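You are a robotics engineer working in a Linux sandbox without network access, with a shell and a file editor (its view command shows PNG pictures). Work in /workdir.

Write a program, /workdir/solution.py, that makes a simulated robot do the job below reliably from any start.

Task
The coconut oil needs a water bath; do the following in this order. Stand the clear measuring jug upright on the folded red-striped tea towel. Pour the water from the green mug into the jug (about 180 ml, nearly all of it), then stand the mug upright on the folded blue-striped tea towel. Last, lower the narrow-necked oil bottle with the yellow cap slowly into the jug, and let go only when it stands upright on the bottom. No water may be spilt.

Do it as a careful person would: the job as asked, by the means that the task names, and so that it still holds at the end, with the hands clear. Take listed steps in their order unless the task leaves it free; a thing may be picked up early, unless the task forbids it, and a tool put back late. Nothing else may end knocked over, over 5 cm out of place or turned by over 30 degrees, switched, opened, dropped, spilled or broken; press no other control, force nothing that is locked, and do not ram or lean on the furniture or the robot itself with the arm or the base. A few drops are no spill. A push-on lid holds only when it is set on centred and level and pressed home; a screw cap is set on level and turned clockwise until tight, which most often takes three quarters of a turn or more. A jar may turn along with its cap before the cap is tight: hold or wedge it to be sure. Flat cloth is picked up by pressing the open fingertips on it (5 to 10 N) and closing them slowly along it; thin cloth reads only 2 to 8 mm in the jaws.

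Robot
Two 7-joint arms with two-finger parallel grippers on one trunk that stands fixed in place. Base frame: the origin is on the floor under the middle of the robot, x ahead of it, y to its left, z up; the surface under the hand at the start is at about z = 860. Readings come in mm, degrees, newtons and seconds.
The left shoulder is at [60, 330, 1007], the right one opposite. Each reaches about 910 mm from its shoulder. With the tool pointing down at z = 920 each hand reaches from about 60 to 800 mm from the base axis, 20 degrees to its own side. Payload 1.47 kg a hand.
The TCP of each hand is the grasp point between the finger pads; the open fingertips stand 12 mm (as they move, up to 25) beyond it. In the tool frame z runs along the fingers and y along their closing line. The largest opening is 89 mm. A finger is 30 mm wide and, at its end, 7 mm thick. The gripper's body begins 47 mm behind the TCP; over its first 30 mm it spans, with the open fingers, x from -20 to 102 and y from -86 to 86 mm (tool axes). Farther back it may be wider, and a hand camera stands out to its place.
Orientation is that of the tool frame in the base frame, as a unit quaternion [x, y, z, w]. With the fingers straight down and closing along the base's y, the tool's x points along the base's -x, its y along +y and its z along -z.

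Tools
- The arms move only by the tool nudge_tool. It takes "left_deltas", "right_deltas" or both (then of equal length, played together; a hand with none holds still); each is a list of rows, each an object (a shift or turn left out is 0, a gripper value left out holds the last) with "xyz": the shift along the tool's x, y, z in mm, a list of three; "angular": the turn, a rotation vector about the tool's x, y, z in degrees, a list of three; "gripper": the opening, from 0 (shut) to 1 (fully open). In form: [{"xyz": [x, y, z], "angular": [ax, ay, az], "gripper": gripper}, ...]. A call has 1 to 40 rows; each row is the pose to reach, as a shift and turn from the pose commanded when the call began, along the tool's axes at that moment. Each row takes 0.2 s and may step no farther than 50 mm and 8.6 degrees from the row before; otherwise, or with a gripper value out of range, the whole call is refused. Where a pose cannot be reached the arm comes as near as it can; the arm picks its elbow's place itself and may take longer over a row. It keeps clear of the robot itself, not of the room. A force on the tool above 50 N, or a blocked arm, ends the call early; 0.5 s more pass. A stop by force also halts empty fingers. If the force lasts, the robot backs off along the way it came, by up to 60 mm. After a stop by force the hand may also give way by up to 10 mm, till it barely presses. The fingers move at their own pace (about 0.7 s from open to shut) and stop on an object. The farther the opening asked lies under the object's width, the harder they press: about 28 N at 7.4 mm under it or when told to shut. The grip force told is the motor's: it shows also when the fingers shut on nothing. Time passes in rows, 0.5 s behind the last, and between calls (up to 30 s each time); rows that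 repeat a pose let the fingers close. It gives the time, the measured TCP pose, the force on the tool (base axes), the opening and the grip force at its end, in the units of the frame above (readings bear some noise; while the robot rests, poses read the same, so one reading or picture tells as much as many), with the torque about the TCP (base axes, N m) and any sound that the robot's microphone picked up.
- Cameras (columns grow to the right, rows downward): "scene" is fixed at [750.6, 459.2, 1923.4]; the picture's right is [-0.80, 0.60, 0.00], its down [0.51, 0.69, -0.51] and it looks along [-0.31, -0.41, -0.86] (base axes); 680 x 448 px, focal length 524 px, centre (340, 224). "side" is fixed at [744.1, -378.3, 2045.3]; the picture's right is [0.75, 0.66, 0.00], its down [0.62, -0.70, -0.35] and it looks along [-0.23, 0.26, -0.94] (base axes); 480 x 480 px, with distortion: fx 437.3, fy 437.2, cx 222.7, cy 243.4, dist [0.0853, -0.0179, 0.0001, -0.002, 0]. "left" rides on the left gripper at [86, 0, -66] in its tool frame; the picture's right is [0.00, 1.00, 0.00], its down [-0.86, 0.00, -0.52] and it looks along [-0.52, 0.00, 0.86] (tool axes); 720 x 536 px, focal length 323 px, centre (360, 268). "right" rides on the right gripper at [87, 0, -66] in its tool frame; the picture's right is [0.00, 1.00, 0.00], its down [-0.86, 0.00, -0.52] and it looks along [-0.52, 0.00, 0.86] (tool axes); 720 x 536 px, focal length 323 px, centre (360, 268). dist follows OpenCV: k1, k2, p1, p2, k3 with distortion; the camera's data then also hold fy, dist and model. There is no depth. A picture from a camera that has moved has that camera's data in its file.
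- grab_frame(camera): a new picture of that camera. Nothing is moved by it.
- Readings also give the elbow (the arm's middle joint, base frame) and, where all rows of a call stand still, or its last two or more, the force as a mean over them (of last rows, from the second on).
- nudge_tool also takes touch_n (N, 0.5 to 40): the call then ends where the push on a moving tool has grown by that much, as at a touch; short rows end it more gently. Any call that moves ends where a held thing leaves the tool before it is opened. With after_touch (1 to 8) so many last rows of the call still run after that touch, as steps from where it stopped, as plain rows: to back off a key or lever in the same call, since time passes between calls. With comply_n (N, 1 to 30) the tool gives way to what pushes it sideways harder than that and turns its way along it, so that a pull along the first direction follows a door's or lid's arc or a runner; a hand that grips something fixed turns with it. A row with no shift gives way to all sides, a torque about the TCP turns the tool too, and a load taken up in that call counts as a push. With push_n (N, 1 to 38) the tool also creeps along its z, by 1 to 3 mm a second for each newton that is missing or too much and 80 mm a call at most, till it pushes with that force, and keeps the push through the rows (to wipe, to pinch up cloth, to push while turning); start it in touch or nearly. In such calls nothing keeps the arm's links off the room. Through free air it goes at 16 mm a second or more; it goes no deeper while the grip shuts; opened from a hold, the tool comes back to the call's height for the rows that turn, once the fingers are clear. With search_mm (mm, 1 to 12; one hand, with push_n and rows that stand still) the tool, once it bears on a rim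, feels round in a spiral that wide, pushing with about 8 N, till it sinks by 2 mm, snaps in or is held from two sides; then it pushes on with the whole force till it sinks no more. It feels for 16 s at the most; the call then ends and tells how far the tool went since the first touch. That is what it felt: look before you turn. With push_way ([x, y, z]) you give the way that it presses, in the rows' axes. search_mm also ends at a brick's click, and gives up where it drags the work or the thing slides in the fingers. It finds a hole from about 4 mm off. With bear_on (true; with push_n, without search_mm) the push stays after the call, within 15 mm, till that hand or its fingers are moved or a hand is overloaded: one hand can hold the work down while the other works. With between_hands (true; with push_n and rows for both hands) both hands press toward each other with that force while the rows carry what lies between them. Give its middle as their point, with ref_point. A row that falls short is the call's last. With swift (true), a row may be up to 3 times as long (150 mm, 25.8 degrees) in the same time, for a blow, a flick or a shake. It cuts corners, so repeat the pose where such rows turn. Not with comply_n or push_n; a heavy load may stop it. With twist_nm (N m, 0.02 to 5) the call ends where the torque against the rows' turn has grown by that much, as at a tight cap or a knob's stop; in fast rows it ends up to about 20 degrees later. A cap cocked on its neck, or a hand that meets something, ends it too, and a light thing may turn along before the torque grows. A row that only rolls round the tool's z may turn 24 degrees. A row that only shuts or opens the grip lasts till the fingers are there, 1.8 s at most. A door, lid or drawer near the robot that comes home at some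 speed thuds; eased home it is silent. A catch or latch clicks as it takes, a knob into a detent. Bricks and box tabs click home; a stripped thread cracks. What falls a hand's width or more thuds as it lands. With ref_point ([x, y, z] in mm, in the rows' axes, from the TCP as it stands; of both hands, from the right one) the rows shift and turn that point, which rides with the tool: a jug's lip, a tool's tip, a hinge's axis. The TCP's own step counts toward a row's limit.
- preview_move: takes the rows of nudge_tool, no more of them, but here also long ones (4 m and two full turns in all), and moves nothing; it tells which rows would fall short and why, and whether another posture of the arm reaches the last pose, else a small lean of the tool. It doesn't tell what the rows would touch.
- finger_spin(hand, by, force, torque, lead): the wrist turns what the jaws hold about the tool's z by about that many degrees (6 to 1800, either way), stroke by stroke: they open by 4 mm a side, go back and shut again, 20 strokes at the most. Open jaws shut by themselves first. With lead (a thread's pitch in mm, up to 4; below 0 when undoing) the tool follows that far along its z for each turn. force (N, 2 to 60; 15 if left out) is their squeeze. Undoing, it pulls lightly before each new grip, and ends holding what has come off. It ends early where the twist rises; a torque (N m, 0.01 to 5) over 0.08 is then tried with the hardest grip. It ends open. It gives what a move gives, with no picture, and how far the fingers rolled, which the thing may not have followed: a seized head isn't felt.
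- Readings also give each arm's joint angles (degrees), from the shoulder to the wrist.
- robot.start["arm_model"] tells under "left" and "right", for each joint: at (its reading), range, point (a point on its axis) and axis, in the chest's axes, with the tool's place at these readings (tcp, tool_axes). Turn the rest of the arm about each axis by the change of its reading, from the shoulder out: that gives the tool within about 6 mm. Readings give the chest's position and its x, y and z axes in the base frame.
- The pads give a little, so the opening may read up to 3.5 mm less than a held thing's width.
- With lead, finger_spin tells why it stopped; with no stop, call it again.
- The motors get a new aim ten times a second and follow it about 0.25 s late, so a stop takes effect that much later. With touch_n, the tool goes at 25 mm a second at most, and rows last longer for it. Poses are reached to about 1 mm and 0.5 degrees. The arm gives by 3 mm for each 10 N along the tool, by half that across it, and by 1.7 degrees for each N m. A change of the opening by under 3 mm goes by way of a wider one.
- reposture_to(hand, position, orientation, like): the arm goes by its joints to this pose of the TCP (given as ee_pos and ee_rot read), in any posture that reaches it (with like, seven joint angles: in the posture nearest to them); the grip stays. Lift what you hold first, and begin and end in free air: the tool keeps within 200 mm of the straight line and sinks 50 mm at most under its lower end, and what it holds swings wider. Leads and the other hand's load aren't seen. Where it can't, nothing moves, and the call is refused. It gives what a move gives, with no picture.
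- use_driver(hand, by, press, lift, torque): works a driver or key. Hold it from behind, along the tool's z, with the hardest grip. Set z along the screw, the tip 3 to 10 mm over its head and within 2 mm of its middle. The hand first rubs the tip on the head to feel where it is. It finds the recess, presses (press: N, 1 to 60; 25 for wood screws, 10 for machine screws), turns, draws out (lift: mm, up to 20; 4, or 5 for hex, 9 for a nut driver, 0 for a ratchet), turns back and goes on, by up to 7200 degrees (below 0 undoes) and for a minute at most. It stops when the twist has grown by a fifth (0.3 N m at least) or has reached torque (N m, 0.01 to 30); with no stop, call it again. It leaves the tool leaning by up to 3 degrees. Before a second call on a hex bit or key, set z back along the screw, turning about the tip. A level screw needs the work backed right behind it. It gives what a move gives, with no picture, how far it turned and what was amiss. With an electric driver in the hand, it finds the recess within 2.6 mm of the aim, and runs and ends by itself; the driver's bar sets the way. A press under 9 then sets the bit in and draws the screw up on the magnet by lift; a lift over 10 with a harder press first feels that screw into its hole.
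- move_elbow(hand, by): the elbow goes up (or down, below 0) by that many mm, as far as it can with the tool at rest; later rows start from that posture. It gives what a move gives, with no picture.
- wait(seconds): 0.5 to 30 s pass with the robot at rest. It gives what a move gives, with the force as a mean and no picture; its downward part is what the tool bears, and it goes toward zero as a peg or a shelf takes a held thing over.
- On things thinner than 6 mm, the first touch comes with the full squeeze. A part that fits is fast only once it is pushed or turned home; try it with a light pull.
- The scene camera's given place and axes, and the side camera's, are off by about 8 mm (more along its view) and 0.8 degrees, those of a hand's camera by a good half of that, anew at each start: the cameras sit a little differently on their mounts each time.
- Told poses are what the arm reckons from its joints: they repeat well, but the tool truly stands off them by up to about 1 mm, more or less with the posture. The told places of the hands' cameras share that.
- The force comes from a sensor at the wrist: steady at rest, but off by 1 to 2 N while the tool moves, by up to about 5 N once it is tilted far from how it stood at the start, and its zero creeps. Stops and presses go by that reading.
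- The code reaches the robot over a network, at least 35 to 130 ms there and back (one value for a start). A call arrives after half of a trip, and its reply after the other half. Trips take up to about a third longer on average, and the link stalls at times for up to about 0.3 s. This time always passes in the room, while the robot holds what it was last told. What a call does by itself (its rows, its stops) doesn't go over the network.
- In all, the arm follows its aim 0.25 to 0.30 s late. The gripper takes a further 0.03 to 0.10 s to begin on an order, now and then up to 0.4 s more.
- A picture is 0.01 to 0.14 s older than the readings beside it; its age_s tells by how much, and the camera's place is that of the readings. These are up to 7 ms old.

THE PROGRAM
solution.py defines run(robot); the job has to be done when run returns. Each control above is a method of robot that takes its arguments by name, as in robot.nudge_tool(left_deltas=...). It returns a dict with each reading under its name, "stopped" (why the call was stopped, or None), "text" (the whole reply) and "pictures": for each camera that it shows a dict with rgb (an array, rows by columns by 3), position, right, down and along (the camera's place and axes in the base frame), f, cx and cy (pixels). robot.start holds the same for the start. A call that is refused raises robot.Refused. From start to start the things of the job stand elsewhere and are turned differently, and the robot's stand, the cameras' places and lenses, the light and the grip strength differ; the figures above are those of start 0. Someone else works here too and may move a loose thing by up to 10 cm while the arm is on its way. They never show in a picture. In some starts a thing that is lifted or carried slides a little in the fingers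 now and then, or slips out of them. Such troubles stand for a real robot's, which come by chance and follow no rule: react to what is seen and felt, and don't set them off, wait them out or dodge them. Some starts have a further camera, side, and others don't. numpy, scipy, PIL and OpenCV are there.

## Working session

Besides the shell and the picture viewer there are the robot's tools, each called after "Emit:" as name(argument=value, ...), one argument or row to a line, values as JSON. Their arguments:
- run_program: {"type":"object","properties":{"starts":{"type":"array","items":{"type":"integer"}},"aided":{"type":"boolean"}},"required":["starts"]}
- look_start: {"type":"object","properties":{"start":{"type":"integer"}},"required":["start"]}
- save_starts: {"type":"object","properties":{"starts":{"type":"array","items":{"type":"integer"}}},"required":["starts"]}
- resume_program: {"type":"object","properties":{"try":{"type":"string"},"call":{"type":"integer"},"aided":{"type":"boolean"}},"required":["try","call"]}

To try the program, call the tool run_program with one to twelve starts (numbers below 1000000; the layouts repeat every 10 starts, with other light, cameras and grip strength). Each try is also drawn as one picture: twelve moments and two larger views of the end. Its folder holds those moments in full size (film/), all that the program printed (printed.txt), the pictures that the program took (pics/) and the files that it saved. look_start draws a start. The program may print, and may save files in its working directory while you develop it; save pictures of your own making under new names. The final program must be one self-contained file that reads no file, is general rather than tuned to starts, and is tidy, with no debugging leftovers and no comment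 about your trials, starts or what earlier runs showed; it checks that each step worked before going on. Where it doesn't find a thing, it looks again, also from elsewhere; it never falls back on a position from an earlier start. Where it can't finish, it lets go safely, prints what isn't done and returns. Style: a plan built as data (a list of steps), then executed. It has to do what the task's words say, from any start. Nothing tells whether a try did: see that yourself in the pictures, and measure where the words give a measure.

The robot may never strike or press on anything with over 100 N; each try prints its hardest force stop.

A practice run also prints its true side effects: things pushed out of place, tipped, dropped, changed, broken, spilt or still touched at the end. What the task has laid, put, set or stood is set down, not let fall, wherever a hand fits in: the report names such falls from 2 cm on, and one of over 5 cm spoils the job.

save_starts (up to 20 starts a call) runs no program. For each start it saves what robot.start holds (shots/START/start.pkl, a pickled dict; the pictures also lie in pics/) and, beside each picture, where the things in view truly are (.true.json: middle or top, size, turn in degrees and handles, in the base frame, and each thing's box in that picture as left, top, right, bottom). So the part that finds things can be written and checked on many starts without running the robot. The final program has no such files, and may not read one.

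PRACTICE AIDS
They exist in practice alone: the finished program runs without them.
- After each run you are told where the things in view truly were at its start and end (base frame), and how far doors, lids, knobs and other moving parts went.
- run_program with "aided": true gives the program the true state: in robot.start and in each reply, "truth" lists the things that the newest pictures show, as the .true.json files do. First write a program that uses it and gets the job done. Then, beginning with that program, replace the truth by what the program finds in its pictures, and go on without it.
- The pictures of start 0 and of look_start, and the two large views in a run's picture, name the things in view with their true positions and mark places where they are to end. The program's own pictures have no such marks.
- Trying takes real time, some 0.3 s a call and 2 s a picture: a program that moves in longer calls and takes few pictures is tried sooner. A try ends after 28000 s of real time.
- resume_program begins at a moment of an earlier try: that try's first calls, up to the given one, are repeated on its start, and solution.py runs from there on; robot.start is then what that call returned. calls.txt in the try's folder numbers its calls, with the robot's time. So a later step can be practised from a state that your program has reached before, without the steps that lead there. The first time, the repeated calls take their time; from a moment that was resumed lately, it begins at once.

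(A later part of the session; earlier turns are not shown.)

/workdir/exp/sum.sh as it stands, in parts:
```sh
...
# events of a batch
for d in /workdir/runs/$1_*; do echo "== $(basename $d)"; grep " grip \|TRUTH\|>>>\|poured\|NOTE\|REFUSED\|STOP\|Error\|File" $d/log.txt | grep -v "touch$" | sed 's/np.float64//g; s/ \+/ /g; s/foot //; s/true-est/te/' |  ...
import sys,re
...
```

Emit:
run_program(
  starts=[28,38,39,35,25,21,27,10,36,83],
  aided=true,
)

```text
start 28: the program ran to its end; ended at 548 s after 351 calls; force stops 0; side effects: none; picture: runs/021_start28/film.png
truly, at the start (base frame, mm): measuring jug middle [369.0, 124.0, 932.0], turned 104.0 degrees; folded tea towel middle [370.0, -127.0, 868.0], turned 33.0 degrees; mug middle [361.0, -503.0, 907.0], turned -144.0 degrees; folded tea towel middle [419.0, 373.0, 868.0], turned 128.0 degrees; oil bottle middle [730.0, -97.0, 960.0], turned -86.0 degrees; jug top [373.0, 110.0, 864.0], turned 104.0 degrees; oil bottle cap middle [730.0, -97.0, 1055.0], turned -86.0 degrees; tea cup middle [737.0, -212.0, 1068.0], turned -176.0 degrees
truly, at the end (base frame, mm): measuring jug middle [367.0, -114.0, 949.0], turned 104.0 degrees; folded tea towel middle [369.0, -127.0, 868.0], turned 33.0 degrees; mug middle [435.0, 371.0, 924.0], turned -15.0 degrees; folded tea towel middle [419.0, 373.0, 868.0], turned 128.0 degrees; oil bottle middle [370.0, -126.0, 981.0], turned -86.0 degrees; jug top [371.0, -128.0, 881.0], turned 104.0 degrees; oil bottle cap middle [370.0, -126.0, 1076.0], turned -86.0 degrees
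truly, parts that move: grinder speed dial turns from 0 (shut) to 120 (open) degrees: 0 at the start, 0 to 0 on the way, 0 at the end
pour the mug's water into the jug: the mug slid in the fingers
stand the mug on the blue towel: the mug has been moved
All is done.
real 2537 cpu 46 MB 386

start 38: the program ran to its end; ended at 395 s after 256 calls; force stops 0; side effects: none; picture: runs/021_start38/film.png
truly, at the start (base frame, mm): measuring jug middle [369.0, 124.0, 932.0], turned 104.0 degrees; folded tea towel middle [370.0, -127.0, 868.0], turned 33.0 degrees; mug middle [360.0, -503.0, 907.0], turned -144.0 degrees; folded tea towel middle [419.0, 373.0, 868.0], turned 128.0 degrees; oil bottle middle [730.0, -97.0, 960.0], turned -86.0 degrees; jug top [373.0, 110.0, 864.0], turned 104.0 degrees
truly, at the end (base frame, mm): measuring jug middle [368.0, -111.0, 949.0], turned 104.0 degrees; folded tea towel middle [370.0, -127.0, 868.0], turned 33.0 degrees; mug middle [439.0, 369.0, 924.0], turned -19.0 degrees; folded tea towel middle [419.0, 373.0, 868.0], turned 128.0 degrees; oil bottle middle [370.0, -127.0, 981.0], turned -86.0 degrees; jug top [371.0, -126.0, 881.0], turned 104.0 degrees; oil bottle cap middle [370.0, -127.0, 1076.0], turned -86.0 degrees
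truly, parts that move: grinder speed dial turns from 0 (shut) to 120 (open) degrees: 0 at the start, 0 to 0 on the way, 0 at the end
All is done.
real 1811 cpu 33 MB 390

start 39: the program ran to its end; ended at 922 s after 584 calls; force stops 0; side effects: none; picture: runs/021_start39/film.png
truly, at the start (base frame, mm): measuring jug middle [421.0, 171.0, 932.0], turned 99.0 degrees; folded tea towel middle [446.0, -94.0, 868.0], turned -156.0 degrees; mug middle [503.0, -416.0, 907.0], turned -22.0 degrees; folded tea towel middle [500.0, 401.0, 868.0], turned -136.0 degrees; oil bottle middle [602.0, 40.0, 960.0], turned 21.0 degrees; jug top [423.0, 157.0, 864.0], turned 99.0 degrees; oil bottle cap middle [602.0, 40.0, 1055.0], turned 21.0 degrees
truly, at the end (base frame, mm): measuring jug middle [440.0, -79.0, 949.0], turned 104.0 degrees; folded tea towel middle [445.0, -94.0, 868.0], turned -156.0 degrees; mug middle [514.0, 414.0, 924.0], turned 30.0 degrees; folded tea towel middle [500.0, 401.0, 868.0], turned -136.0 degrees; oil bottle middle [444.0, -92.0, 981.0], turned 21.0 degrees; jug top [444.0, -93.0, 881.0], turned 104.0 degrees; oil bottle cap middle [444.0, -92.0, 1076.0], turned 21.0 degrees
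truly, parts that move: beater turns from 0 (shut) to 360 (open) degrees: -0 at the start, -0 to -0 on the way, -0 at the end; grinder speed dial turns from 0 (shut) to 120 (open) degrees: 0 at the start, 0 to 0 on the way, 0 at the end
pour the mug's water into the jug: the mug did not touch down where it should
pour the mug's water into the jug: there is no way for the mug to the jug
pour the mug's water into the jug: the mug is not seen standing
pour the mug's water into the jug: the mug is not seen standing
pour the mug's water into the jug: the mug is not seen standing
stand the mug on the blue towel: the mug slipped out of the fingers
stand the mug on the blue towel: the mug slid in the fingers
All is done.
real 3522 cpu 67 MB 385

start 35: the program ran to its end; ended at 395 s after 249 calls; force stops 0; side effects: none; picture: runs/021_start35/film.png
truly, at the start (base frame, mm): measuring jug middle [385.0, 155.0, 932.0], turned 119.0 degrees; folded tea towel middle [433.0, -137.0, 868.0], turned 93.0 degrees; mug middle [533.0, -583.0, 907.0], turned -47.0 degrees; folded tea towel middle [439.0, 421.0, 868.0], turned 95.0 degrees; oil bottle middle [730.0, -97.0, 960.0], turned -86.0 degrees; jug top [392.0, 142.0, 864.0], turned 119.0 degrees
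truly, at the end (base frame, mm): measuring jug middle [426.0, -121.0, 949.0], turned 119.0 degrees; folded tea towel middle [433.0, -138.0, 868.0], turned 93.0 degrees; mug middle [458.0, 419.0, 924.0], turned -13.0 degrees; folded tea towel middle [439.0, 421.0, 868.0], turned 95.0 degrees; oil bottle middle [433.0, -133.0, 981.0], turned -86.0 degrees; jug top [433.0, -134.0, 881.0], turned 119.0 degrees; oil bottle cap middle [433.0, -133.0, 1076.0], turned -86.0 degrees
truly, parts that move: grinder speed dial turns from 0 (shut) to 120 (open) degrees: 0 at the start, 0 to 0 on the way, 0 at the end; beater turns from 0 (shut) to 360 (open) degrees: -0 at the start, -0 to -0 on the way, -0 at the end; drive coupler turns from 0 (shut) to 360 (open) degrees: 0 at the start, 0 to 0 on the way, 0 at the end
All is done.
real 1793 cpu 32 MB 385

start 25: the program ran to its end; ended at 404 s after 257 calls; force stops 0; side effects: none; picture: runs/021_start25/film.png
truly, at the start (base frame, mm): measuring jug middle [385.0, 155.0, 932.0], turned 119.0 degrees; folded tea towel middle [433.0, -137.0, 868.0], turned 93.0 degrees; mug middle [533.0, -583.0, 907.0], turned -47.0 degrees; folded tea towel middle [439.0, 421.0, 868.0], turned 95.0 degrees; oil bottle middle [730.0, -97.0, 960.0], turned -86.0 degrees; jug top [392.0, 142.0, 864.0], turned 119.0 degrees; oil bottle cap middle [730.0, -97.0, 1055.0], turned -86.0 degrees; tea cup middle [737.0, -212.0, 1068.0], turned -176.0 degrees
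truly, at the end (base frame, mm): measuring jug middle [426.0, -125.0, 949.0], turned 118.0 degrees; folded tea towel middle [433.0, -138.0, 868.0], turned 93.0 degrees; mug middle [455.0, 433.0, 924.0], turned 32.0 degrees; folded tea towel middle [439.0, 421.0, 868.0], turned 95.0 degrees; oil bottle middle [433.0, -137.0, 981.0], turned -86.0 degrees; jug top [433.0, -137.0, 881.0], turned 118.0 degrees; oil bottle cap middle [433.0, -137.0, 1076.0], turned -86.0 degrees
truly, parts that move: beater turns from 0 (shut) to 360 (open) degrees: -0 at the start, -0 to -0 on the way, -0 at the end; grinder speed dial turns from 0 (shut) to 120 (open) degrees: 0 at the start, 0 to 0 on the way, 0 at the end; drive coupler turns from 0 (shut) to 360 (open) degrees: 0 at the start, 0 to 0 on the way, 0 at the end
All is done.
real 1828 cpu 32 MB 377

start 21: the program ran to its end; ended at 450 s after 277 calls; force stops 0; side effects: none; picture: runs/021_start21/film.png
truly, at the start (base frame, mm): measuring jug middle [591.0, 88.0, 932.0], turned -91.0 degrees; folded tea towel middle [460.0, -182.0, 868.0], turned 94.0 degrees; mug middle [408.0, -505.0, 907.0], turned 140.0 degrees; folded tea towel middle [549.0, 308.0, 868.0], turned 151.0 degrees; oil bottle middle [659.0, -60.0, 960.0], turned -13.0 degrees; jug top [591.0, 103.0, 864.0], turned -91.0 degrees; oil bottle cap middle [659.0, -60.0, 1055.0], turned -13.0 degrees
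truly, at the end (base frame, mm): measuring jug middle [458.0, -195.0, 949.0], turned -94.0 degrees; folded tea towel middle [460.0, -183.0, 868.0], turned 94.0 degrees; mug middle [565.0, 316.0, 924.0], turned 13.0 degrees; folded tea towel middle [549.0, 308.0, 868.0], turned 151.0 degrees; oil bottle middle [458.0, -179.0, 981.0], turned -13.0 degrees; jug top [459.0, -180.0, 881.0], turned -94.0 degrees; oil bottle cap middle [458.0, -179.0, 1076.0], turned -13.0 degrees
truly, parts that move: beater turns from 0 (shut) to 360 (open) degrees: -0 at the start, -0 to -0 on the way, -0 at the end; grinder speed dial turns from 0 (shut) to 120 (open) degrees: 0 at the start, 0 to 0 on the way, 0 at the end
stand the mug on the blue towel: the mug has been moved
All is done.
real 2010 cpu 35 MB 392

start 27: the program ran to its end; ended at 416 s after 256 calls; force stops 0; side effects: none; picture: runs/021_start27/film.png
truly, at the start (base frame, mm): measuring jug middle [430.0, 103.0, 932.0], turned 127.0 degrees; folded tea towel middle [398.0, -182.0, 868.0], turned 45.0 degrees; mug middle [505.0, -500.0, 907.0], turned -104.0 degrees; folded tea towel middle [426.0, 333.0, 868.0], turned 175.0 degrees; oil bottle middle [730.0, -147.0, 960.0], turned -86.0 degrees; jug top [439.0, 91.0, 864.0], turned 127.0 degrees; oil bottle cap middle [730.0, -147.0, 1055.0], turned -86.0 degrees; tea cup middle [737.0, -262.0, 1068.0], turned -176.0 degrees; small dip bowl middle [625.0, -186.0, 879.0], turned -84.0 degrees
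truly, at the end (base frame, mm): measuring jug middle [389.0, -168.0, 949.0], turned 126.0 degrees; folded tea towel middle [398.0, -183.0, 868.0], turned 45.0 degrees; mug middle [438.0, 327.0, 924.0], turned -43.0 degrees; folded tea towel middle [426.0, 333.0, 868.0], turned 175.0 degrees; oil bottle middle [395.0, -179.0, 981.0], turned -86.0 degrees; jug top [397.0, -180.0, 881.0], turned 126.0 degrees; oil bottle cap middle [395.0, -179.0, 1076.0], turned -86.0 degrees
truly, parts that move: beater turns from 0 (shut) to 360 (open) degrees: -0 at the start, -0 to -0 on the way, -0 at the end; grinder speed dial turns from 0 (shut) to 120 (open) degrees: 0 at the start, 0 to 0 on the way, 0 at the end
All is done.
real 1882 cpu 33 MB 392

start 10: the program ran to its end; ended at 470 s after 297 calls; force stops 0; side effects: none; picture: runs/021_start10/film.png
truly, at the start (base frame, mm): measuring jug middle [462.0, 93.0, 932.0], turned 162.0 degrees; folded tea towel middle [390.0, -186.0, 868.0], turned -29.0 degrees; mug middle [536.0, -550.0, 907.0], turned -74.0 degrees; folded tea towel middle [513.0, 342.0, 868.0], turned 121.0 degrees; oil bottle middle [730.0, -147.0, 960.0], turned -86.0 degrees; jug top [476.0, 89.0, 864.0], turned 162.0 degrees
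truly, at the end (base frame, mm): measuring jug middle [377.0, -181.0, 949.0], turned 164.0 degrees; folded tea towel middle [390.0, -187.0, 868.0], turned -28.0 degrees; mug middle [529.0, 334.0, 924.0], turned -35.0 degrees; folded tea towel middle [513.0, 342.0, 868.0], turned 121.0 degrees; oil bottle middle [394.0, -185.0, 981.0], turned -86.0 degrees; jug top [391.0, -185.0, 881.0], turned 164.0 degrees; oil bottle cap middle [394.0, -185.0, 1076.0], turned -86.0 degrees
truly, parts that move: beater turns from 0 (shut) to 360 (open) degrees: -0 at the start, -0 to -0 on the way, -0 at the end; grinder speed dial turns from 0 (shut) to 120 (open) degrees: 0 at the start, 0 to 0 on the way, 0 at the end; drive coupler turns from 0 (shut) to 360 (open) degrees: 0 at the start, 0 to 0 on the way, 0 at the end
pour the mug's water into the jug: the mug slipped out of the fingers
All is done.
real 2174 cpu 39 MB 391

start 36: the program ran to its end; ended at 572 s after 301 calls; force stops 0; side effects: mug green is still touched; picture: runs/021_start36/film.png
truly, at the start (base frame, mm): measuring jug middle [483.0, 80.0, 932.0], turned 160.0 degrees; folded tea towel middle [429.0, -170.0, 868.0], turned 23.0 degrees; mug middle [388.0, -476.0, 907.0], turned 55.0 degrees; folded tea towel middle [499.0, 366.0, 868.0], turned -92.0 degrees; oil bottle middle [730.0, -97.0, 960.0], turned -86.0 degrees; jug top [497.0, 75.0, 864.0], turned 160.0 degrees; oil bottle cap middle [730.0, -97.0, 1055.0], turned -86.0 degrees; tea cup middle [737.0, -212.0, 1068.0], turned -176.0 degrees
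truly, at the end (base frame, mm): measuring jug middle [416.0, -165.0, 949.0], turned 159.0 degrees; folded tea towel middle [429.0, -171.0, 868.0], turned 23.0 degrees; mug middle [513.0, -472.0, 1130.0], turned 100.0 degrees; folded tea towel middle [499.0, 366.0, 868.0], turned -92.0 degrees; oil bottle middle [730.0, -97.0, 960.0], turned -86.0 degrees; jug top [429.0, -170.0, 881.0], turned 159.0 degrees; glass mug middle [762.0, -428.0, 985.0], turned -98.0 degrees; tumbler middle [775.0, -525.0, 986.0], turned -86.0 degrees; side plate middle [836.0, -455.0, 1153.0], turned -42.0 degrees; side plate middle [835.0, -435.0, 1148.0], turned 4.0 degrees; side plate middle [833.0, -410.0, 1149.0], turned 4.0 degrees; side plate middle [838.0, -477.0, 1148.0], turned -58.0 degrees; side plate middle [839.0, -494.0, 1148.0], turned -64.0 degrees; lunch plate middle [830.0, -381.0, 1176.0], turned -59.0 degrees; side plate middle [840.0, -512.0, 1146.0], turned -73.0 degrees; steel plate middle [827.0, -351.0, 1191.0], turned -62.0 degrees
pour the mug's water into the jug: the mug did not touch down where it should
pour the mug's water into the jug: the mug did not touch down where it should
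pour the mug's water into the jug: the mug did not touch down where it should
pour the mug's water into the jug: the mug did not touch down where it should
pour the mug's water into the jug: the mug did not touch down where it should
pour the mug's water into the jug: the jug is not seen standing
pour the mug's water into the jug: the mug did not touch down where it should
Not done: pour the mug's water into the jug; stand the mug on the blue towel; lower the bottle into the jug; take the hands clear and look it all over
real 2548 cpu 39 MB 391

start 83: the program ran to its end; ended at 423 s after 257 calls; force stops 0; side effects: none; picture: runs/021_start83/film.png
truly, at the start (base frame, mm): measuring jug middle [456.0, 135.0, 932.0], turned 166.0 degrees; folded tea towel middle [445.0, -191.0, 868.0], turned -20.0 degrees; mug middle [399.0, -518.0, 907.0], turned -115.0 degrees; folded tea towel middle [493.0, 360.0, 868.0], turned -13.0 degrees; oil bottle middle [730.0, -97.0, 960.0], turned -86.0 degrees; jug top [470.0, 132.0, 864.0], turned 166.0 degrees
truly, at the end (base frame, mm): measuring jug middle [434.0, -185.0, 949.0], turned 167.0 degrees; folded tea towel middle [445.0, -192.0, 868.0], turned -20.0 degrees; mug middle [504.0, 353.0, 924.0], turned -60.0 degrees; folded tea towel middle [493.0, 360.0, 868.0], turned -12.0 degrees; oil bottle middle [450.0, -192.0, 981.0], turned -86.0 degrees; jug top [448.0, -188.0, 881.0], turned 167.0 degrees; oil bottle cap middle [450.0, -192.0, 1076.0], turned -86.0 degrees
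truly, parts that move: beater turns from 0 (shut) to 360 (open) degrees: -0 at the start, -0 to -0 on the way, -0 at the end; grinder speed dial turns from 0 (shut) to 120 (open) degrees: 0 at the start, 0 to 0 on the way, 0 at the end
All is done.
real 1982 cpu 34 MB 380
```

```bash
cd /workdir; sed -n '/STEP pour/,$p' runs/021_start36/log.txt | sed 's/np.float64//g; s/ \+/ /g' | grep -v "scores\|towel \|spot bottle\|handle" | cut -c1-190 | head -90
```

```text
[145s #91 v29] STEP pour the mug's water into the jug 
[167s #102 v31] spot mug [ 376.8 -492.2 860. ] yaw 0 0.68 ERR [-0.4 -0.6 0. ]
[167s #102 v31] spot jug [ 429.3 -173. 877. ] yaw 0 0.78 ERR [-0.7 -2.6 0. ]
[167s #102 v31] spot mug [ 376.6 -492.4 860. ] yaw 0 0.68 ERR [-0.6 -0.8 0. ]
[167s #102 v31] grasp right mug 16 5.70 [ 376.8 -492.2 932.6] az -125 pitch 55 ((180.0), 120, 26.0) 
[184s #110 v32] spot mug [ 377.8 -491.2 860. ] yaw 0 0.47 ERR [0.6 0.4 0. ]
[188s #113 v33] spot mug [ 375.9 -492.3 860. ] yaw 0 0.55 ERR [-1.2 -0.7 0. ]
[196s #116 v33] closed 77.30 28.3 [ 1. -0.5 -0.1] [ 0. 0. -0.1] 
[198s #117 v33] carried False 77.30 mug foot [ 375. -493. 907.] tilt 0 | true-est [0.8 1.2 0.7] tilt 0 J [ -6. -11. -2. 130. -31. 82. -51.] 
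[198s #118 v34] grip mug foot [ 375. -492. 907.] tilt 1 | true-est [0.7 1.2 0.5] tilt 0 0.92 ((0.22880902199443462), (0.6260742196538915)) 
[198s #120 v36] spot jug [ 429.4 -171.9 877. ] yaw 0 0.56 ERR [-0.6 -1.5 0. ]
[198s #120 v36] spot jug [ 429.4 -171.9 877. ] yaw 0 0.56 ERR [-0.6 -1.5 0. ]
[198s #120 v36] carry 5.43 ((180.0), 120, 26.0) 907.00 
[206s #121 v36] carried False 77.30 mug foot [ 411. -373. 1053.] tilt 0 | true-est [0.4 0.7 0.6] tilt 1 J [-13. -2. -10. 96. 22. 115. 41.] 
[206s #122 v37] grip mug foot [ 411. -373. 1053.] tilt 2 | true-est [ 1.1 -0.4 -0.1] tilt 1 0.92 ((2.3840260840057867), (2.554566333408949)) 
[210s #123 v37] carried False 77.30 mug foot [ 457. -219. 1053.] tilt 0 | true-est [ 0.5 -0.5 -0.9] tilt 2 J [ -3. 0. -0. 95. 32. 105. 59.] 
[210s #125 v39] spot jug [ 430.2 -172.9 877. ] yaw 0 0.67 ERR [ 0.2 -2.5 0. ]
[210s #126 v40] grip mug foot [ 457. -219. 1053.] tilt 0 | true-est [ 0.1 -0.8 -0.6] tilt 2 0.91 ((1.3098918387952327), (1.951918253793134)) 
[212s #127 v40] carried False 77.30 mug foot [ 458. -220. 1049.] tilt 0 | true-est [ 0.3 0.1 -0.6] tilt 2 J [ -3. 0. -0. 96. 31. 105. 59.] 
[217s #129 v40] carried False 77.30 mug foot [ 478. -257. 1063.] tilt 30 | true-est [ 0.4 -0.4 -0.3] tilt 28 J [ 2. -10. 8. 101. 8. 91. 70.] 
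[217s #130 v41] grip mug foot [ 478. -257. 1063.] tilt 29 | true-est [-0.1 0.4 0.7] tilt 28 0.94 ((0.044356086159706154), (0.7561471081978398)) 
[217s #131 v42] spot jug [ 429.4 -171.8 877. ] yaw 0 0.79 ERR [-0.6 -1.4 0. ]
[219s #132 v42] carried False 77.30 mug foot [ 478. -256. 1062.] tilt 30 | true-est [-0.1 0.9 -0. ] tilt 29 J [ 2. -10. 8. 102. 7. 90. 70.] 
[222s #133 v42] carried False 77.30 mug foot [ 477. -252. 1116.] tilt 108 | true-est [ 5. -8.8 -33.4] tilt 66 J [ 2. -7. 50. 123. -60. 97. 123.] 
[223s #135 v43] grip mug foot [ 480. -259. 1054.] tilt 75 | true-est [-3.8 6.8 1.5] tilt 66 0.82 ((21.67652748390903), (32.6656913805945)) 
[225s #136 v43] carried False 77.30 mug foot [ 478. -255. 1119.] tilt 106 | true-est [ -7.1 13.1 -50.6] tilt 39 J [ 10. 13. 53. 125. -84. 130. 135.] 
[225s #137 v44] grip mug foot [ 478. -255. 1119.] tilt 106 | true-est [ -7.1 13.1 -50.6] tilt 39 0.24 ((21.67652748390903), (32.6656913805945)) 
[235s #139 v44] carried False 77.30 mug foot [ 427. -167. 1088.] tilt 35 | true-est [-4.7 7.2 15. ] tilt 59 J [ -7. 1. 3. 91. 32. 108. 61.] 
[237s #140 v44] poured [(88.68501529051984)] 0.00 
[237s #141 v45] grip mug foot [ 401. -122. 1102.] tilt 50 | true-est [ 18.5 -32.2 12.7] tilt 59 0.59 ((59.77930890517919), (47.91286496191411)) 
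[244s #142 v45] carried False 77.30 mug foot [ 411. -373. 907.] tilt 0 | true-est [ 7.8 -12.7 37.8] tilt 8 J [ -6. -26. 0. 135. -11. 64. 58.] 
[244s #142 v45] STEP pour the mug's water into the jug 
[244s #144 v47] spot jug [ 429.2 -171.9 877. ] yaw 0 0.66 ERR [-0.8 -1.5 0. ]
[244s #144 v47] spot jug [ 429.2 -171.9 877. ] yaw 0 0.66 ERR [-0.8 -1.5 0. ]
[244s #144 v47] carry 13.62 ((180.0), 120, 40.0) 907.00 
[247s #145 v47] carried False 77.30 mug foot [ 411. -373. 1053.] tilt 0 | true-est [ 8. -12.3 37.7] tilt 8 J [ -7. -23. 1. 109. -10. 87. 54.] 
[247s #146 v48] grip mug foot [ 422. -392. 1070.] tilt 6 | true-est [-0.8 2.7 19.1] tilt 8 0.65 ((37.62914507841625), (41.92549970678621)) 
[247s #146 v48] carry -4.71 (3, 0) 1069.63 
[250s #147 v48] carried False 77.30 mug foot [ 412. -420. 1070.] tilt 0 | true-est [-0.3 0.7 19.1] tilt 14 J [ -8. -20. -5. 105. -6. 90. 47.] 
[250s #148 v49] grip mug foot [ 411. -419. 1068.] tilt 0 | true-est [ 0.3 -0.3 20.1] tilt 14 0.63 ((39.337303543268966), (41.684442870083274)) 
[252s #149 v49] carried False 77.30 mug foot [ 412. -420. 1068.] tilt 0 | true-est [ 0.3 -0.2 20.2] tilt 14 J [ -8. -19. -5. 105. -6. 90. 47.] 
[262s #151 v49] carried False 77.30 mug foot [ 412. -420. 870.] tilt 0 | true-est [ 0.8 -0.9 20.8] tilt 14 J [ -9. -20. -6. 138. -8. 58. 49.] 
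[267s #153 v49] carried False 77.30 mug foot [ 413. -420. 851.] tilt 0 | true-est [ 0.7 -0.3 20. ] tilt 14 J [ -9. -19. -6. 140. -8. 54. 49.] 
[270s #155 v49] carried False 77.30 mug foot [ 412. -419. 849.] tilt 0 | true-est [ 0.6 -0.9 20.4] tilt 14 J [ -9. -19. -6. 140. -8. 54. 49.] 
[272s #157 v49] carried False 77.30 mug foot [ 412. -421. 848.] tilt 0 | true-est [ 0.6 -0.9 20.7] tilt 14 J [ -9. -18. -5. 140. -8. 54. 50.] 
[275s #159 v49] carried False 77.30 mug foot [ 412. -421. 846.] tilt 0 | true-est [ 0.5 -1. 21.2] tilt 14 J [ -9. -18. -5. 140. -8. 54. 50.] 
[278s #161 v49] carried False 77.30 mug foot [ 412. -421. 845.] tilt 0 | true-est [ 0.3 -0.8 20. ] tilt 14 J [ -9. -18. -5. 140. -8. 54. 50.] 
[281s #163 v49] carried False 77.30 mug foot [ 412. -420. 844.] tilt 0 | true-est [ 1.1 -0.6 20.6] tilt 14 J [ -9. -18. -5. 141. -8. 53. 50.] 
[281s #164 v50] grip mug foot [ 413. -422. 846.] tilt 1 | true-est [ 0. 1.2 18.7] tilt 14 0.69 ((36.75955135619549), (41.23460619612578)) 
[281s #164 v50] down -14.43 False 
[288s #165 v50] carried False 77.30 mug foot [ 413. -423. 1068.] tilt 1 | true-est [-0.2 1.1 18.9] tilt 14 J [ -9. -19. -4. 105. -6. 90. 46.] 
>>> pour the mug's water into the jug: the mug did not touch down where it should
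[288s #165 v50] STEP pour the mug's water into the jug 
[288s #167 v52] spot jug [ 429.8 -172.5 877. ] yaw 0 0.72 ERR [-0.2 -2.1 0. ]
[288s #167 v52] spot jug [ 429.8 -172.5 877. ] yaw 0 0.72 ERR [-0.2 -2.1 0. ]
[288s #167 v52] carry inf ((180.0), 0, 26.0) 1068.37 
[288s #167 v52] carry -3.63 (0, 45) 1068.37 
[295s #168 v52] carried False 77.30 mug foot [ 379. 35. 1069.] tilt 0 | true-est [-1.1 0.8 19.2] tilt 15 J [19. 5. 32. 79. -8. 94. 65.] 
[295s #169 v53] grip mug foot [ 376. 36. 1067.] tilt 1 | true-est [ 1.2 0.2 21.2] tilt 15 0.63 ((39.608636829694326), (41.8286033163415)) 
[297s #170 v53] carried False 77.30 mug foot [ 377. 36. 1068.] tilt 0 | true-est [ 1. 0.2 20.4] tilt 14 J [19. 5. 33. 80. -9. 93. 66.] 
[307s #172 v53] carried False 77.30 mug foot [377. 34. 870.] tilt 0 | true-est [ 0.9 0.1 20.9] tilt 14 J [ 18. 3. 31. 114. -9. 60. 68.] 
[312s #174 v53] carried False 77.30 mug foot [376. 34. 850.] tilt 0 | true-est [ 1.4 0. 21.3] tilt 14 J [ 18. 5. 31. 116. -10. 58. 69.] 
[314s #176 v53] carried False 77.30 mug foot [376. 34. 849.] tilt 0 | true-est [ 1.3 0.2 20.2] tilt 14 J [ 18. 5. 31. 116. -10. 58. 69.] 
[317s #178 v53] carried False 77.30 mug foot [376. 34. 848.] tilt 0 | true-est [ 1. 0.2 20.4] tilt 14 J [ 18. 5. 31. 116. -10. 58. 69.] 
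[320s #180 v53] carried False 77.30 mug foot [376. 34. 847.] tilt 0 | true-est [ 1.1 0.3 20.8] tilt 14 J [ 18. 5. 31. 116. -10. 57. 69.] 
[323s #182 v53] carried False 77.30 mug foot [376. 34. 846.] tilt 0 | true-est [ 1. 0.3 20.9] tilt 14 J [ 18. 5. 31. 116. -10. 57. 69.] 
[326s #184 v53] carried False 77.30 mug foot [376. 34. 845.] tilt 0 | true-est [ 0.9 0.4 21. ] tilt 14 J [ 18. 5. 31. 116. -10. 57. 69.] 
[326s #185 v54] grip mug foot [379. 33. 846.] tilt 1 | true-est [-1. 0.9 19.3] tilt 14 0.69 ((37.32082666512162), (41.170638279952605)) 
[326s #185 v54] down -13.91 False 
[333s #186 v54] carried False 77.30 mug foot [ 379. 33. 1067.] tilt 1 | true-est [-0.8 0.8 19. ] tilt 14 J [20. 5. 32. 80. -9. 93. 65.] 
>>> pour the mug's water into the jug: the mug did not touch down where it should
[333s #186 v54] STEP pour the mug's water into the jug 
[333s #188 v56] spot jug [ 430.4 -170.9 877. ] yaw 0 0.54 ERR [ 0.4 -0.5 0. ]
[333s #188 v56] spot jug [ 430.4 -170.9 877. ] yaw 0 0.54 ERR [ 0.4 -0.5 0. ]
[333s #188 v56] carry inf ((180.0), 0, 26.0) 1067.39 
[333s #188 v56] carry -1.11 (0, 0) 1067.39 
[336s #189 v56] carried False 77.30 mug foot [ 483. 35. 1067.] tilt 0 | true-est [-0.8 0.3 18.9] tilt 14 J [ 24. 25. 29. 54. -18. 100. 60.] 
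[336s #190 v57] grip mug foot [ 480. 35. 1065.] tilt 0 | true-est [ 1.4 -0.3 20.9] tilt 14 0.65 ((40.033275714667596), (41.690132944586956)) 
[338s #191 v57] carried False 77.30 mug foot [ 481. 36. 1066.] tilt 0 | true-est [ 1.2 0.3 21. ] tilt 14 J [ 24. 26. 28. 53. -18. 100. 60.] 
[348s #193 v57] carried False 77.30 mug foot [482. 35. 870.] tilt 0 | true-est [ 1.6 0.2 20.6] tilt 14 J [ 18. 19. 27. 96. -16. 65. 64.] 
[353s #195 v57] carried False 77.30 mug foot [482. 34. 850.] tilt 0 | true-est [ 1.3 0.3 20.8] tilt 14 J [ 18. 20. 26. 98. -16. 62. 64.] 
[356s #197 v57] carried False 77.30 mug foot [482. 36. 848.] tilt 0 | true-est [ 1.8 0.2 21. ] tilt 14 J [ 18. 20. 26. 98. -16. 62. 64.] 
[359s #199 v57] carried False 77.30 mug foot [482. 35. 847.] tilt 0 | true-est [ 1.7 0.3 21.2] tilt 14 J [ 18. 20. 26. 98. -16. 61. 64.] 
[362s #201 v57] carried False 77.30 mug foot [482. 35. 846.] tilt 0 | true-est [ 1.5 0.5 21.4] tilt 14 J [ 18. 20. 26. 98. -16. 61. 64.] 
[365s #203 v57] carried False 77.30 mug foot [482. 35. 845.] tilt 0 | true-est [ 1.5 0.4 21.5] tilt 14 J [ 18. 20. 26. 98. -16. 61. 64.] 
[368s #205 v57] carried False 77.30 mug foot [482. 35. 844.] tilt 0 | true-est [ 1.1 0.5 20.7] tilt 14 J [ 18. 20. 26. 98. -16. 61. 64.] 
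[368s #206 v58] grip mug foot [486. 34. 846.] tilt 1 | true-est [-1.6 1.2 18.2] tilt 14 0.68 ((36.816987510496936), (40.63962605941565)) 
[368s #206 v58] down -14.09 False 
[374s #207 v58] carried False 77.30 mug foot [ 486. 34. 1065.] tilt 1 | true-est [-1. 0.5 18.1] tilt 14 J [ 25. 25. 26. 55. -17. 99. 60.] 
>>> pour the mug's water into the jug: the mug did not touch down where it should
```

View /workdir/runs/021_start36/film.png

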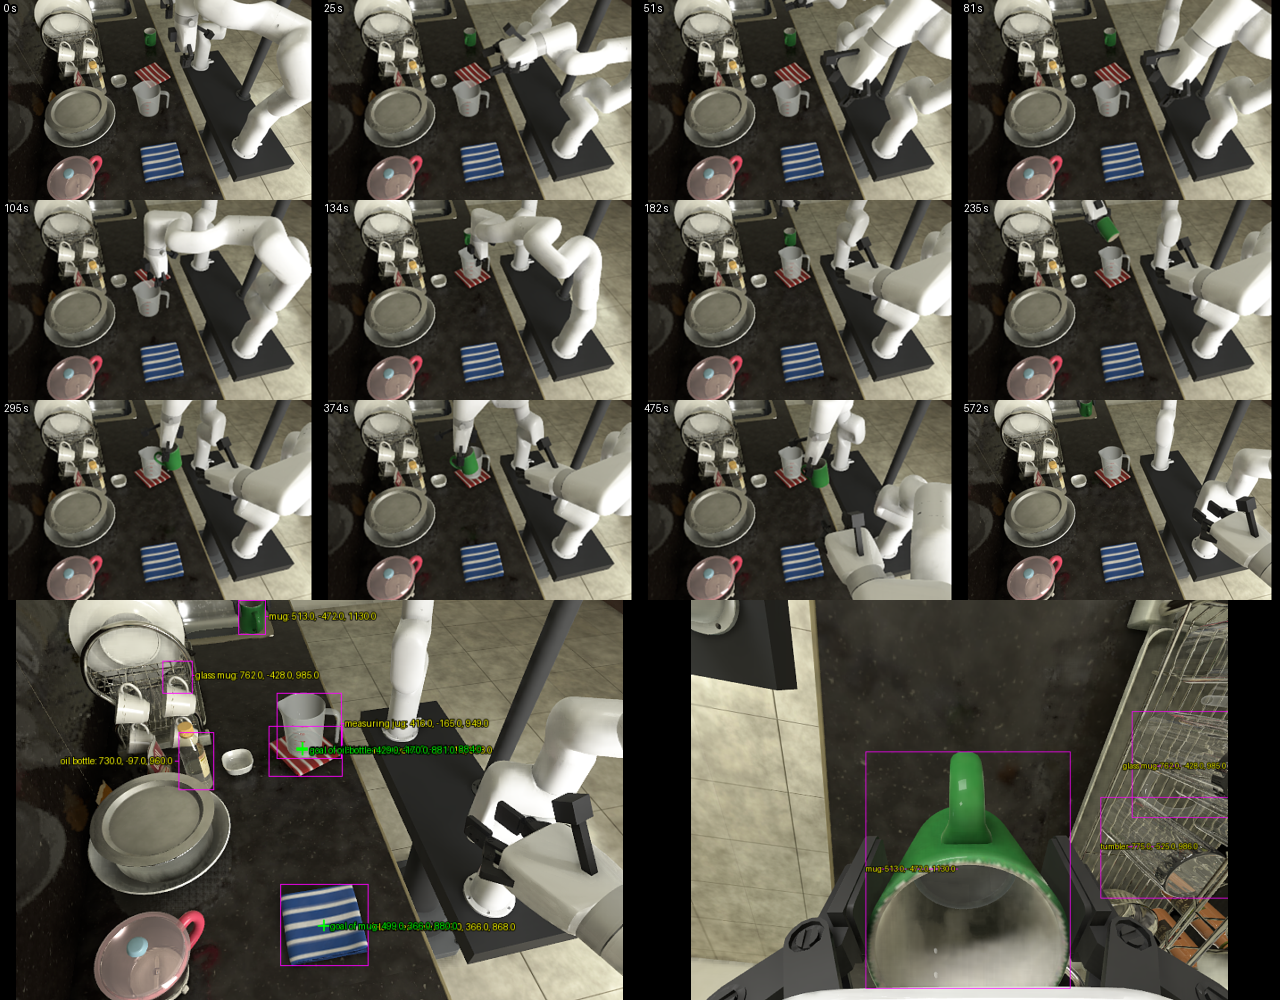

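```bash
cd /workdir && for d in runs/021_*; do echo "== $d $(grep -m1 'closed 7' $d/log.txt | cut -c1-45)"; grep -A3 "mug .* tilt 10[0-9] |" $d/log.txt | grep "carried" | sed 's/ \+/ /g; s/carried False//; s/mug foot//' | cut -c1-150 | head -4; done; sed -n '/STEP pour/,$p' runs/021_start39/log.txt | sed 's/np.float64//g; s/ \+/ /g' | grep  "grip\|>>>\|TRUTH\|down\|grasp\|poured\|spot mug\|STOP" | cut -c1-170 | head -70
```

```text
== runs/021_start10 [184s #113 v33] closed 77.10 27.5 [-0.2  0.5 
[263s #166 v50]  77.40  [ 408. -277. 1114.] tilt 108 | true-est [ 1.2 -2.2 -2.9] tilt 105 J [-49. -29. 90. 116. -37. 99. 117.] 
[272s #170 v51]  77.10  [ 401. -234. 1075.] tilt 4 | true-est [-0.1 3.1 -1. ] tilt 7 J [-19. -20. 8. 112. 35. 100. 71.] 
== runs/021_start21 [183s #110 v33] closed 78.00 27.6 [ 0.1 -0.1 
[211s #128 v42]  78.00  [ 506. -260. 1115.] tilt 108 | true-est [ 0.1 -0.5 0.1] tilt 108 J [ -9. -1. 59. 121. -67. 100. 125.] 
[220s #132 v43]  78.00  [ 485. -226. 1074.] tilt 3 | true-est [-0.3 0.3 -0.1] tilt 3 J [-17. 6. 15. 84. 28. 107. 62.] 
== runs/021_start25 [183s #115 v33] closed 78.00 27.9 [-0.3  0.2 
[206s #132 v42]  78.00  [ 505. -200. 1129.] tilt 108 | true-est [ 2.5 -2.3 -4.9] tilt 100 J [-20. -34. 66. 136. -60. 64. 116.] 
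[215s #136 v43]  77.60  [ 468. -167. 1076.] tilt 6 | true-est [-1.3 -0.1 -0.4] tilt 7 J [ -9. 8. 21. 80. 17. 108. 55.] 
== runs/021_start27 [192s #115 v33] closed 77.50 27.8 [0.4 0.2 0.
[215s #132 v42]  77.50  [ 444. -261. 1116.] tilt 108 | true-est [ 0.8 -0.3 -1.2] tilt 107 J [-23. -32. 68. 130. -44. 82. 112.] 
[224s #136 v43]  77.50  [ 423. -224. 1074.] tilt 4 | true-est [0.7 0.5 0.1] tilt 4 J [-12. -6. 7. 98. 31. 108. 59.] 
== runs/021_start28 [185s #113 v33] closed 77.10 22.9 [-0.8 -1.2 
[210s #130 v42]  77.10  [ 458. -162. 1116.] tilt 108 | true-est [ 10.5 -4. -34.2] tilt 67 J [-10. -68. 56. 156. -20. 30. 78.] 
[213s #133 v43]  77.10  [ 461. -162. 1120.] tilt 106 | true-est [ -3.6 1.4 -35.8] tilt 60 J [-17. -97. 76. 163. -25. 20. 99.] 
[222s #136 v44]  77.10  [ 370. -128. 1085.] tilt 32 | true-est [-2.6 1.3 7.1] tilt 45 J [ -7. 12. 25. 76. 18. 120. 44.] 
[336s #211 v67]  77.10  [ 417. -209. 1115.] tilt 108 | true-est [ 0.7 -2.3 -2.9] tilt 105 J [-19. -16. 77. 122. -48. 99. 122.] 
== runs/021_start35 [181s #113 v33] closed 77.90 27.2 [-0.1 -0.1 
[204s #130 v42]  77.90  [ 505. -195. 1115.] tilt 108 | true-est [ 1.3 -1.5 -2.8] tilt 104 J [ 2. -18. 49. 133. -65. 76. 118.] 
[213s #134 v43]  77.20  [ 466. -163. 1074.] tilt 7 | true-est [-6.2 4. -0.3] tilt 14 J [ -1. 14. 8. 74. 26. 116. 54.] 
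== runs/021_start36 [196s #116 v33] closed 77.30 28.3 [ 1.  -0.5 
[222s #133 v42]  77.30  [ 477. -252. 1116.] tilt 108 | true-est [ 5. -8.8 -33.4] tilt 66 J [ 2. -7. 50. 123. -60. 97. 123.] 
[225s #136 v43]  77.30  [ 478. -255. 1119.] tilt 106 | true-est [ -7.1 13.1 -50.6] tilt 39 J [ 10. 13. 53. 125. -84. 130. 135.] 
[235s #139 v44]  77.30  [ 427. -167. 1088.] tilt 35 | true-est [-4.7 7.2 15. ] tilt 59 J [ -7. 1. 3. 91. 32. 108. 61.] 
== runs/021_start38 [184s #114 v33] closed 77.60 23.2 [ 2.5 -0.7 
[208s #131 v42]  77.60  [ 459. -161. 1115.] tilt 108 | true-est [ 1.7 0.2 -1.3] tilt 105 J [-10. -68. 57. 157. -22. 30. 79.] 
[217s #135 v43]  77.60  [ 417. -142. 1074.] tilt 6 | true-est [-0.8 1. 0.5] tilt 5 J [ -4. 12. 22. 75. 19. 121. 45.] 
== runs/021_start39 [180s #114 v33] closed 77.20 20.9 [0.1 0.4 0.
[201s #131 v42]  77.20  [ 517. -154. 1115.] tilt 108 | true-est [ 9.7 -8.3 -34.2] tilt 66 J [ 17. -5. 40. 124. -69. 86. 120.] 
[204s #134 v43]  77.20  [ 519. -156. 1132.] tilt 106 | true-est [ -6.7 5.3 -52.2] tilt 41 J [ 23. 9. 44. 128. -96. 117. 132.] 
[214s #137 v44]  77.20  [ 441. -90. 1087.] tilt 35 | true-est [-12. 9.9 16.5] tilt 63 J [ 1. 18. 12. 68. 26. 114. 60.] 
[531s #328 v94]  77.50  [ 516. -154. 1115.] tilt 108 | true-est [ 2.3 -2.5 -2.9] tilt 102 J [ 23. -5. 34. 124. -68. 86. 119.] 
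== runs/021_start83 [184s #109 v33] closed 77.30 22.7 [ 2.1  1.4 
[209s #126 v42]  77.50  [ 498. -273. 1115.] tilt 108 | true-est [ 6.7 -12.3 -22.9] tilt 81 J [-38. -14. 84. 125. -62. 92. 123.] 
[212s #129 v43]  77.50  [ 500. -277. 1144.] tilt 106 | true-est [ 1.8 -3.4 -0.8] tilt 106 J [-53. -30. 99. 129. -70. 93. 128.] 
[221s #132 v44]  77.50  [ 456. -201. 1085.] tilt 28 | true-est [-5.8 9.1 -6.2] tilt 31 J [-21. 2. 20. 86. 23. 106. 63.] 
[160s #105 v31] spot mug [ 485.4 -407. 860. ] yaw 0 0.71 ERR [0. 1.9 0. ]
[160s #105 v31] spot mug [ 485.5 -407. 860. ] yaw 0 0.71 ERR [0.1 1.9 0. ]
[160s #105 v31] grasp right mug 16 5.51 [ 485.4 -407. 932.6] az 159 pitch 55 ((180.0), 140, 26.0) 
[168s #108 v32] spot mug [ 486. -409. 860.] yaw 0 0.63 ERR [ 0.7 -0.1 0. ]
[173s #111 v33] spot mug [ 483.8 -407.9 860. ] yaw 0 0.56 ERR [-1.5 1. 0. ]
[182s #116 v34] grip mug foot [ 484. -408. 905.] tilt 1 | true-est [ 1.6 -1.2 0. ] tilt 0 0.86 ((0.9766153466004165), (0.6970496167498293)) 
[187s #120 v37] grip mug foot [ 486. -289. 1054.] tilt 1 | true-est [ 1.2 -1.4 -0.8] tilt 1 0.93 ((0.17423206212216805), (0.11435676500761296)) 
[190s #124 v40] grip mug foot [ 488. -131. 1053.] tilt 0 | true-est [ 0.8 -1.5 -0.5] tilt 0 0.93 ((0.033819973579652), (0.010994358656862201)) 
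[197s #128 v41] grip mug foot [ 520. -157. 1063.] tilt 30 | true-est [ 0.5 -0.6 -0.5] tilt 30 0.95 ((1.2359449619938634), (0.0536493621501856)) 
[202s #133 v43] grip mug foot [ 523. -158. 1052.] tilt 73 | true-est [-4.2 3.3 -0.1] tilt 66 0.83 ((18.70905146361591), (35.35292665451821)) 
[204s #135 v44] grip mug foot [ 519. -156. 1132.] tilt 106 | true-est [ -6.7 5.3 -52.2] tilt 41 0.22 ((18.70905146361591), (35.35292665451821)) 
[216s #138 v44] poured [(91.74311926605509)] 0.00 
[216s #139 v45] grip mug foot [ 409. -63. 1098.] tilt 48 | true-est [ 18.5 -16.1 14.4] tilt 60 0.51 ((48.80518461646714), (48.40620583268265)) 
[230s #144 v48] grip mug foot [ 430. 141. 1052.] tilt 3 | true-est [ 0.4 -0.6 20.9] tilt 10 0.67 ((40.91144794524911), (45.8718611270636)) 
[260s #160 v49] grip mug foot [425. 140. 846.] tilt 0 | true-est [-1. -1. 18.2] tilt 13 0.70 ((37.8941659222438), (45.6456886052464)) 
[260s #160 v49] down -13.74 False 
>>> pour the mug's water into the jug: the mug did not touch down where it should
[273s #165 v52] grip mug foot [ 424. -281. 1055.] tilt 0 | true-est [-0.9 -0. 12.9] tilt 10 0.69 ((34.041526614557355), (45.77765018091475)) 
[292s #174 v53] grip mug foot [ 424. -279. 850.] tilt 0 | true-est [-2.9 -1.4 11.1] tilt 10 0.74 ((32.44400007628445), (45.53745087271976)) 
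[292s #174 v53] down -9.56 True 
 TRUTH #175 mug [ 421.1 -280.7 852. ] -> [ 411.1 -280. 860. ] yaw 5.0 -> 6.0 tilt 0
>>> pour the mug's water into the jug: there is no way for the mug to the jug
[320s #193 v57] spot mug [ 411.4 -278. 860. ] yaw 0 0.69 ERR [0.3 2. 0. ]
[333s #202 v59] spot mug [ 412. -278.3 860. ] yaw 0 0.74 ERR [0.9 1.7 0. ]
[333s #202 v59] spot mug [ 412. -278.1 860. ] yaw 0 0.74 ERR [0.9 1.9 0. ]
[333s #202 v59] grasp right mug 16 5.97 [ 412. -278.3 932.6] az 156 pitch 55 ((149.99999999999997), 140, 26.0) 
[345s #207 v60] spot mug [ 412.2 -279.4 860. ] yaw 0 0.57 ERR [1.1 0.6 0. ]
[349s #210 v61] spot mug [ 506.4 -252.4 860. ] yaw 0 0.45 ERR [95.3 27.6 0. ]
>>> pour the mug's water into the jug: the mug is not seen standing
[372s #226 v65] spot mug [ 411.9 -278.7 860. ] yaw 0 0.70 ERR [0.8 1.3 0. ]
[376s #230 v67] spot mug [ 411.9 -278.4 860. ] yaw 0 0.74 ERR [0.8 1.6 0. ]
[376s #230 v67] spot mug [ 411.9 -278.4 860. ] yaw 0 0.74 ERR [0.8 1.6 0. ]
[376s #230 v67] grasp right mug 16 5.97 [ 411.9 -278.4 932.6] az 156 pitch 55 ((149.99999999999997), 140, 26.0) 
[388s #235 v68] spot mug [ 412.3 -279.7 860. ] yaw 0 0.58 ERR [1.2 0.3 0. ]
[393s #238 v69] spot mug [ 506.5 -252.4 860. ] yaw 0 0.45 ERR [95.4 27.6 0. ]
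>>> pour the mug's water into the jug: the mug is not seen standing
[421s #258 v73] spot mug [ 411.8 -278.3 860. ] yaw 0 0.71 ERR [0.7 1.7 0. ]
[437s #269 v75] spot mug [ 411.9 -278. 860. ] yaw 0 0.73 ERR [0.8 2. 0. ]
[437s #269 v75] spot mug [ 411.9 -278.2 860. ] yaw 0 0.73 ERR [0.8 1.8 0. ]
[437s #269 v75] grasp right mug 16 5.97 [ 411.9 -278. 932.6] az 156 pitch 55 ((149.99999999999997), 140, 26.0) 
[452s #274 v76] spot mug [ 412.1 -279.3 860. ] yaw 0 0.57 ERR [1. 0.7 0. ]
[456s #277 v77] spot mug [ 506.3 -252.3 860. ] yaw 0 0.46 ERR [95.2 27.7 0. ]
>>> pour the mug's water into the jug: the mug is not seen standing
[470s #288 v81] spot mug [ 411.4 -279. 860. ] yaw 0 0.65 ERR [0.3 1. 0. ]
[486s #300 v83] spot mug [ 412. -278. 860.] yaw 0 0.75 ERR [0.9 2. 0. ]
[486s #300 v83] spot mug [ 412. -278. 860.] yaw 0 0.75 ERR [0.9 2. 0. ]
[486s #300 v83] grasp right mug 16 5.97 [ 412. -278. 932.6] az 156 pitch 55 ((149.99999999999997), 140, 26.0) 
[499s #305 v84] spot mug [ 412.7 -280.1 860. ] yaw 0 0.60 ERR [ 1.6 -0.1 0. ]
[503s #308 v85] spot mug [ 409.9 -278.5 860. ] yaw 0 0.44 ERR [-1.2 1.5 0. ]
[512s #313 v86] grip mug foot [ 410. -279. 906.] tilt 1 | true-est [ 0.6 -0.7 0.3] tilt 0 0.82 ((0.5230742424651065), (0.7519136093400043)) 
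[516s #317 v89] grip mug foot [ 414. -272. 1054.] tilt 0 | true-est [ 0.8 -0.7 -0.2] tilt 0 0.83 ((0.4590317270499533), (0.9613032812172713)) 
[520s #321 v92] grip mug foot [ 487. -130. 1053.] tilt 0 | true-est [ 0.6 -1.5 -0.5] tilt 1 0.84 ((0.696529163342039), (0.8404592680276163)) 
[527s #325 v93] grip mug foot [ 518. -156. 1063.] tilt 30 | true-est [ 0.3 -1.3 -0.3] tilt 29 0.86 ((0.41258514270428176), (0.7820657105417116)) 
[532s #330 v95] grip mug foot [ 518. -156. 1107.] tilt 102 | true-est [ 0. -1.3 0.2] tilt 102 0.89 ((0.6788570139669777), (5.413364120074375)) 
[543s #333 v95] poured [(91.74311926605509), (98.87869520897047)] 101.88 
[543s #334 v96] grip mug foot [ 471. -117. 1075.] tilt 12 | true-est [ 0.2 -2.5 -0.6] tilt 12 0.86 ((5.297419847376312), (11.201113075947603)) 
[548s #336 v97] grip mug foot [ 412. -272. 906.] tilt 0 | true-est [ 0.6 -3.1 0.3] tilt 1 0.86 ((5.992130226803241), (10.53633950390484)) 
[550s #338 v98] grip mug foot [ 422. -281. 908.] tilt 0 | true-est [ 0.9 -2.8 0. ] tilt 1 0.86 ((5.3613906435864775), (11.034246302123941)) 
 STOP #343 stopped in row 8 (right hand): touch
[564s #348 v99] grip mug foot [ 423. -280. 860.] tilt 0 | true-est [ 0.2 -2.5 -0. ] tilt 1 0.84 ((5.0572407902533705), (10.853882552821307)) 
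[564s #348 v99] down 0.45 True 
[582s #359 v101] spot mug [ 424.3 -279.2 860. ] yaw 0 0.75 ERR [0.7 1.2 0. ]
[582s #359 v101] spot mug [ 424.3 -279.2 860. ] yaw 0 0.75 ERR [0.7 1.2 0. ]
[582s #359 v101] grasp right mug 16 inf [ 424.3 -279.2 932.6] az 168 pitch 55 (0, -135) 
[590s #365 v103] spot mug [ 424.5 -279.4 860. ] yaw 0 0.73 ERR [0.9 1. 0. ]
[590s #365 v103] spot mug [ 424.5 -279.4 860. ] yaw 0 0.73 ERR [0.9 1. 0. ]
[590s #365 v103] grasp left mug 3 10.29 [ 424.5 -279.4 932.6] az -12 pitch 55 (0, 45) 
[606s #375 v104] spot mug [ 423.9 -280.3 860. ] yaw 0 0.77 ERR [0.4 0.1 0. ]
[610s #378 v105] spot mug [ 426.7 -280.9 860. ] yaw 0 0.79 ERR [ 3.2 -0.5 0. ]
 STOP #382 stopped in row 9 (left hand): the held thing left the tool; the commanded pose is now the measured one
```

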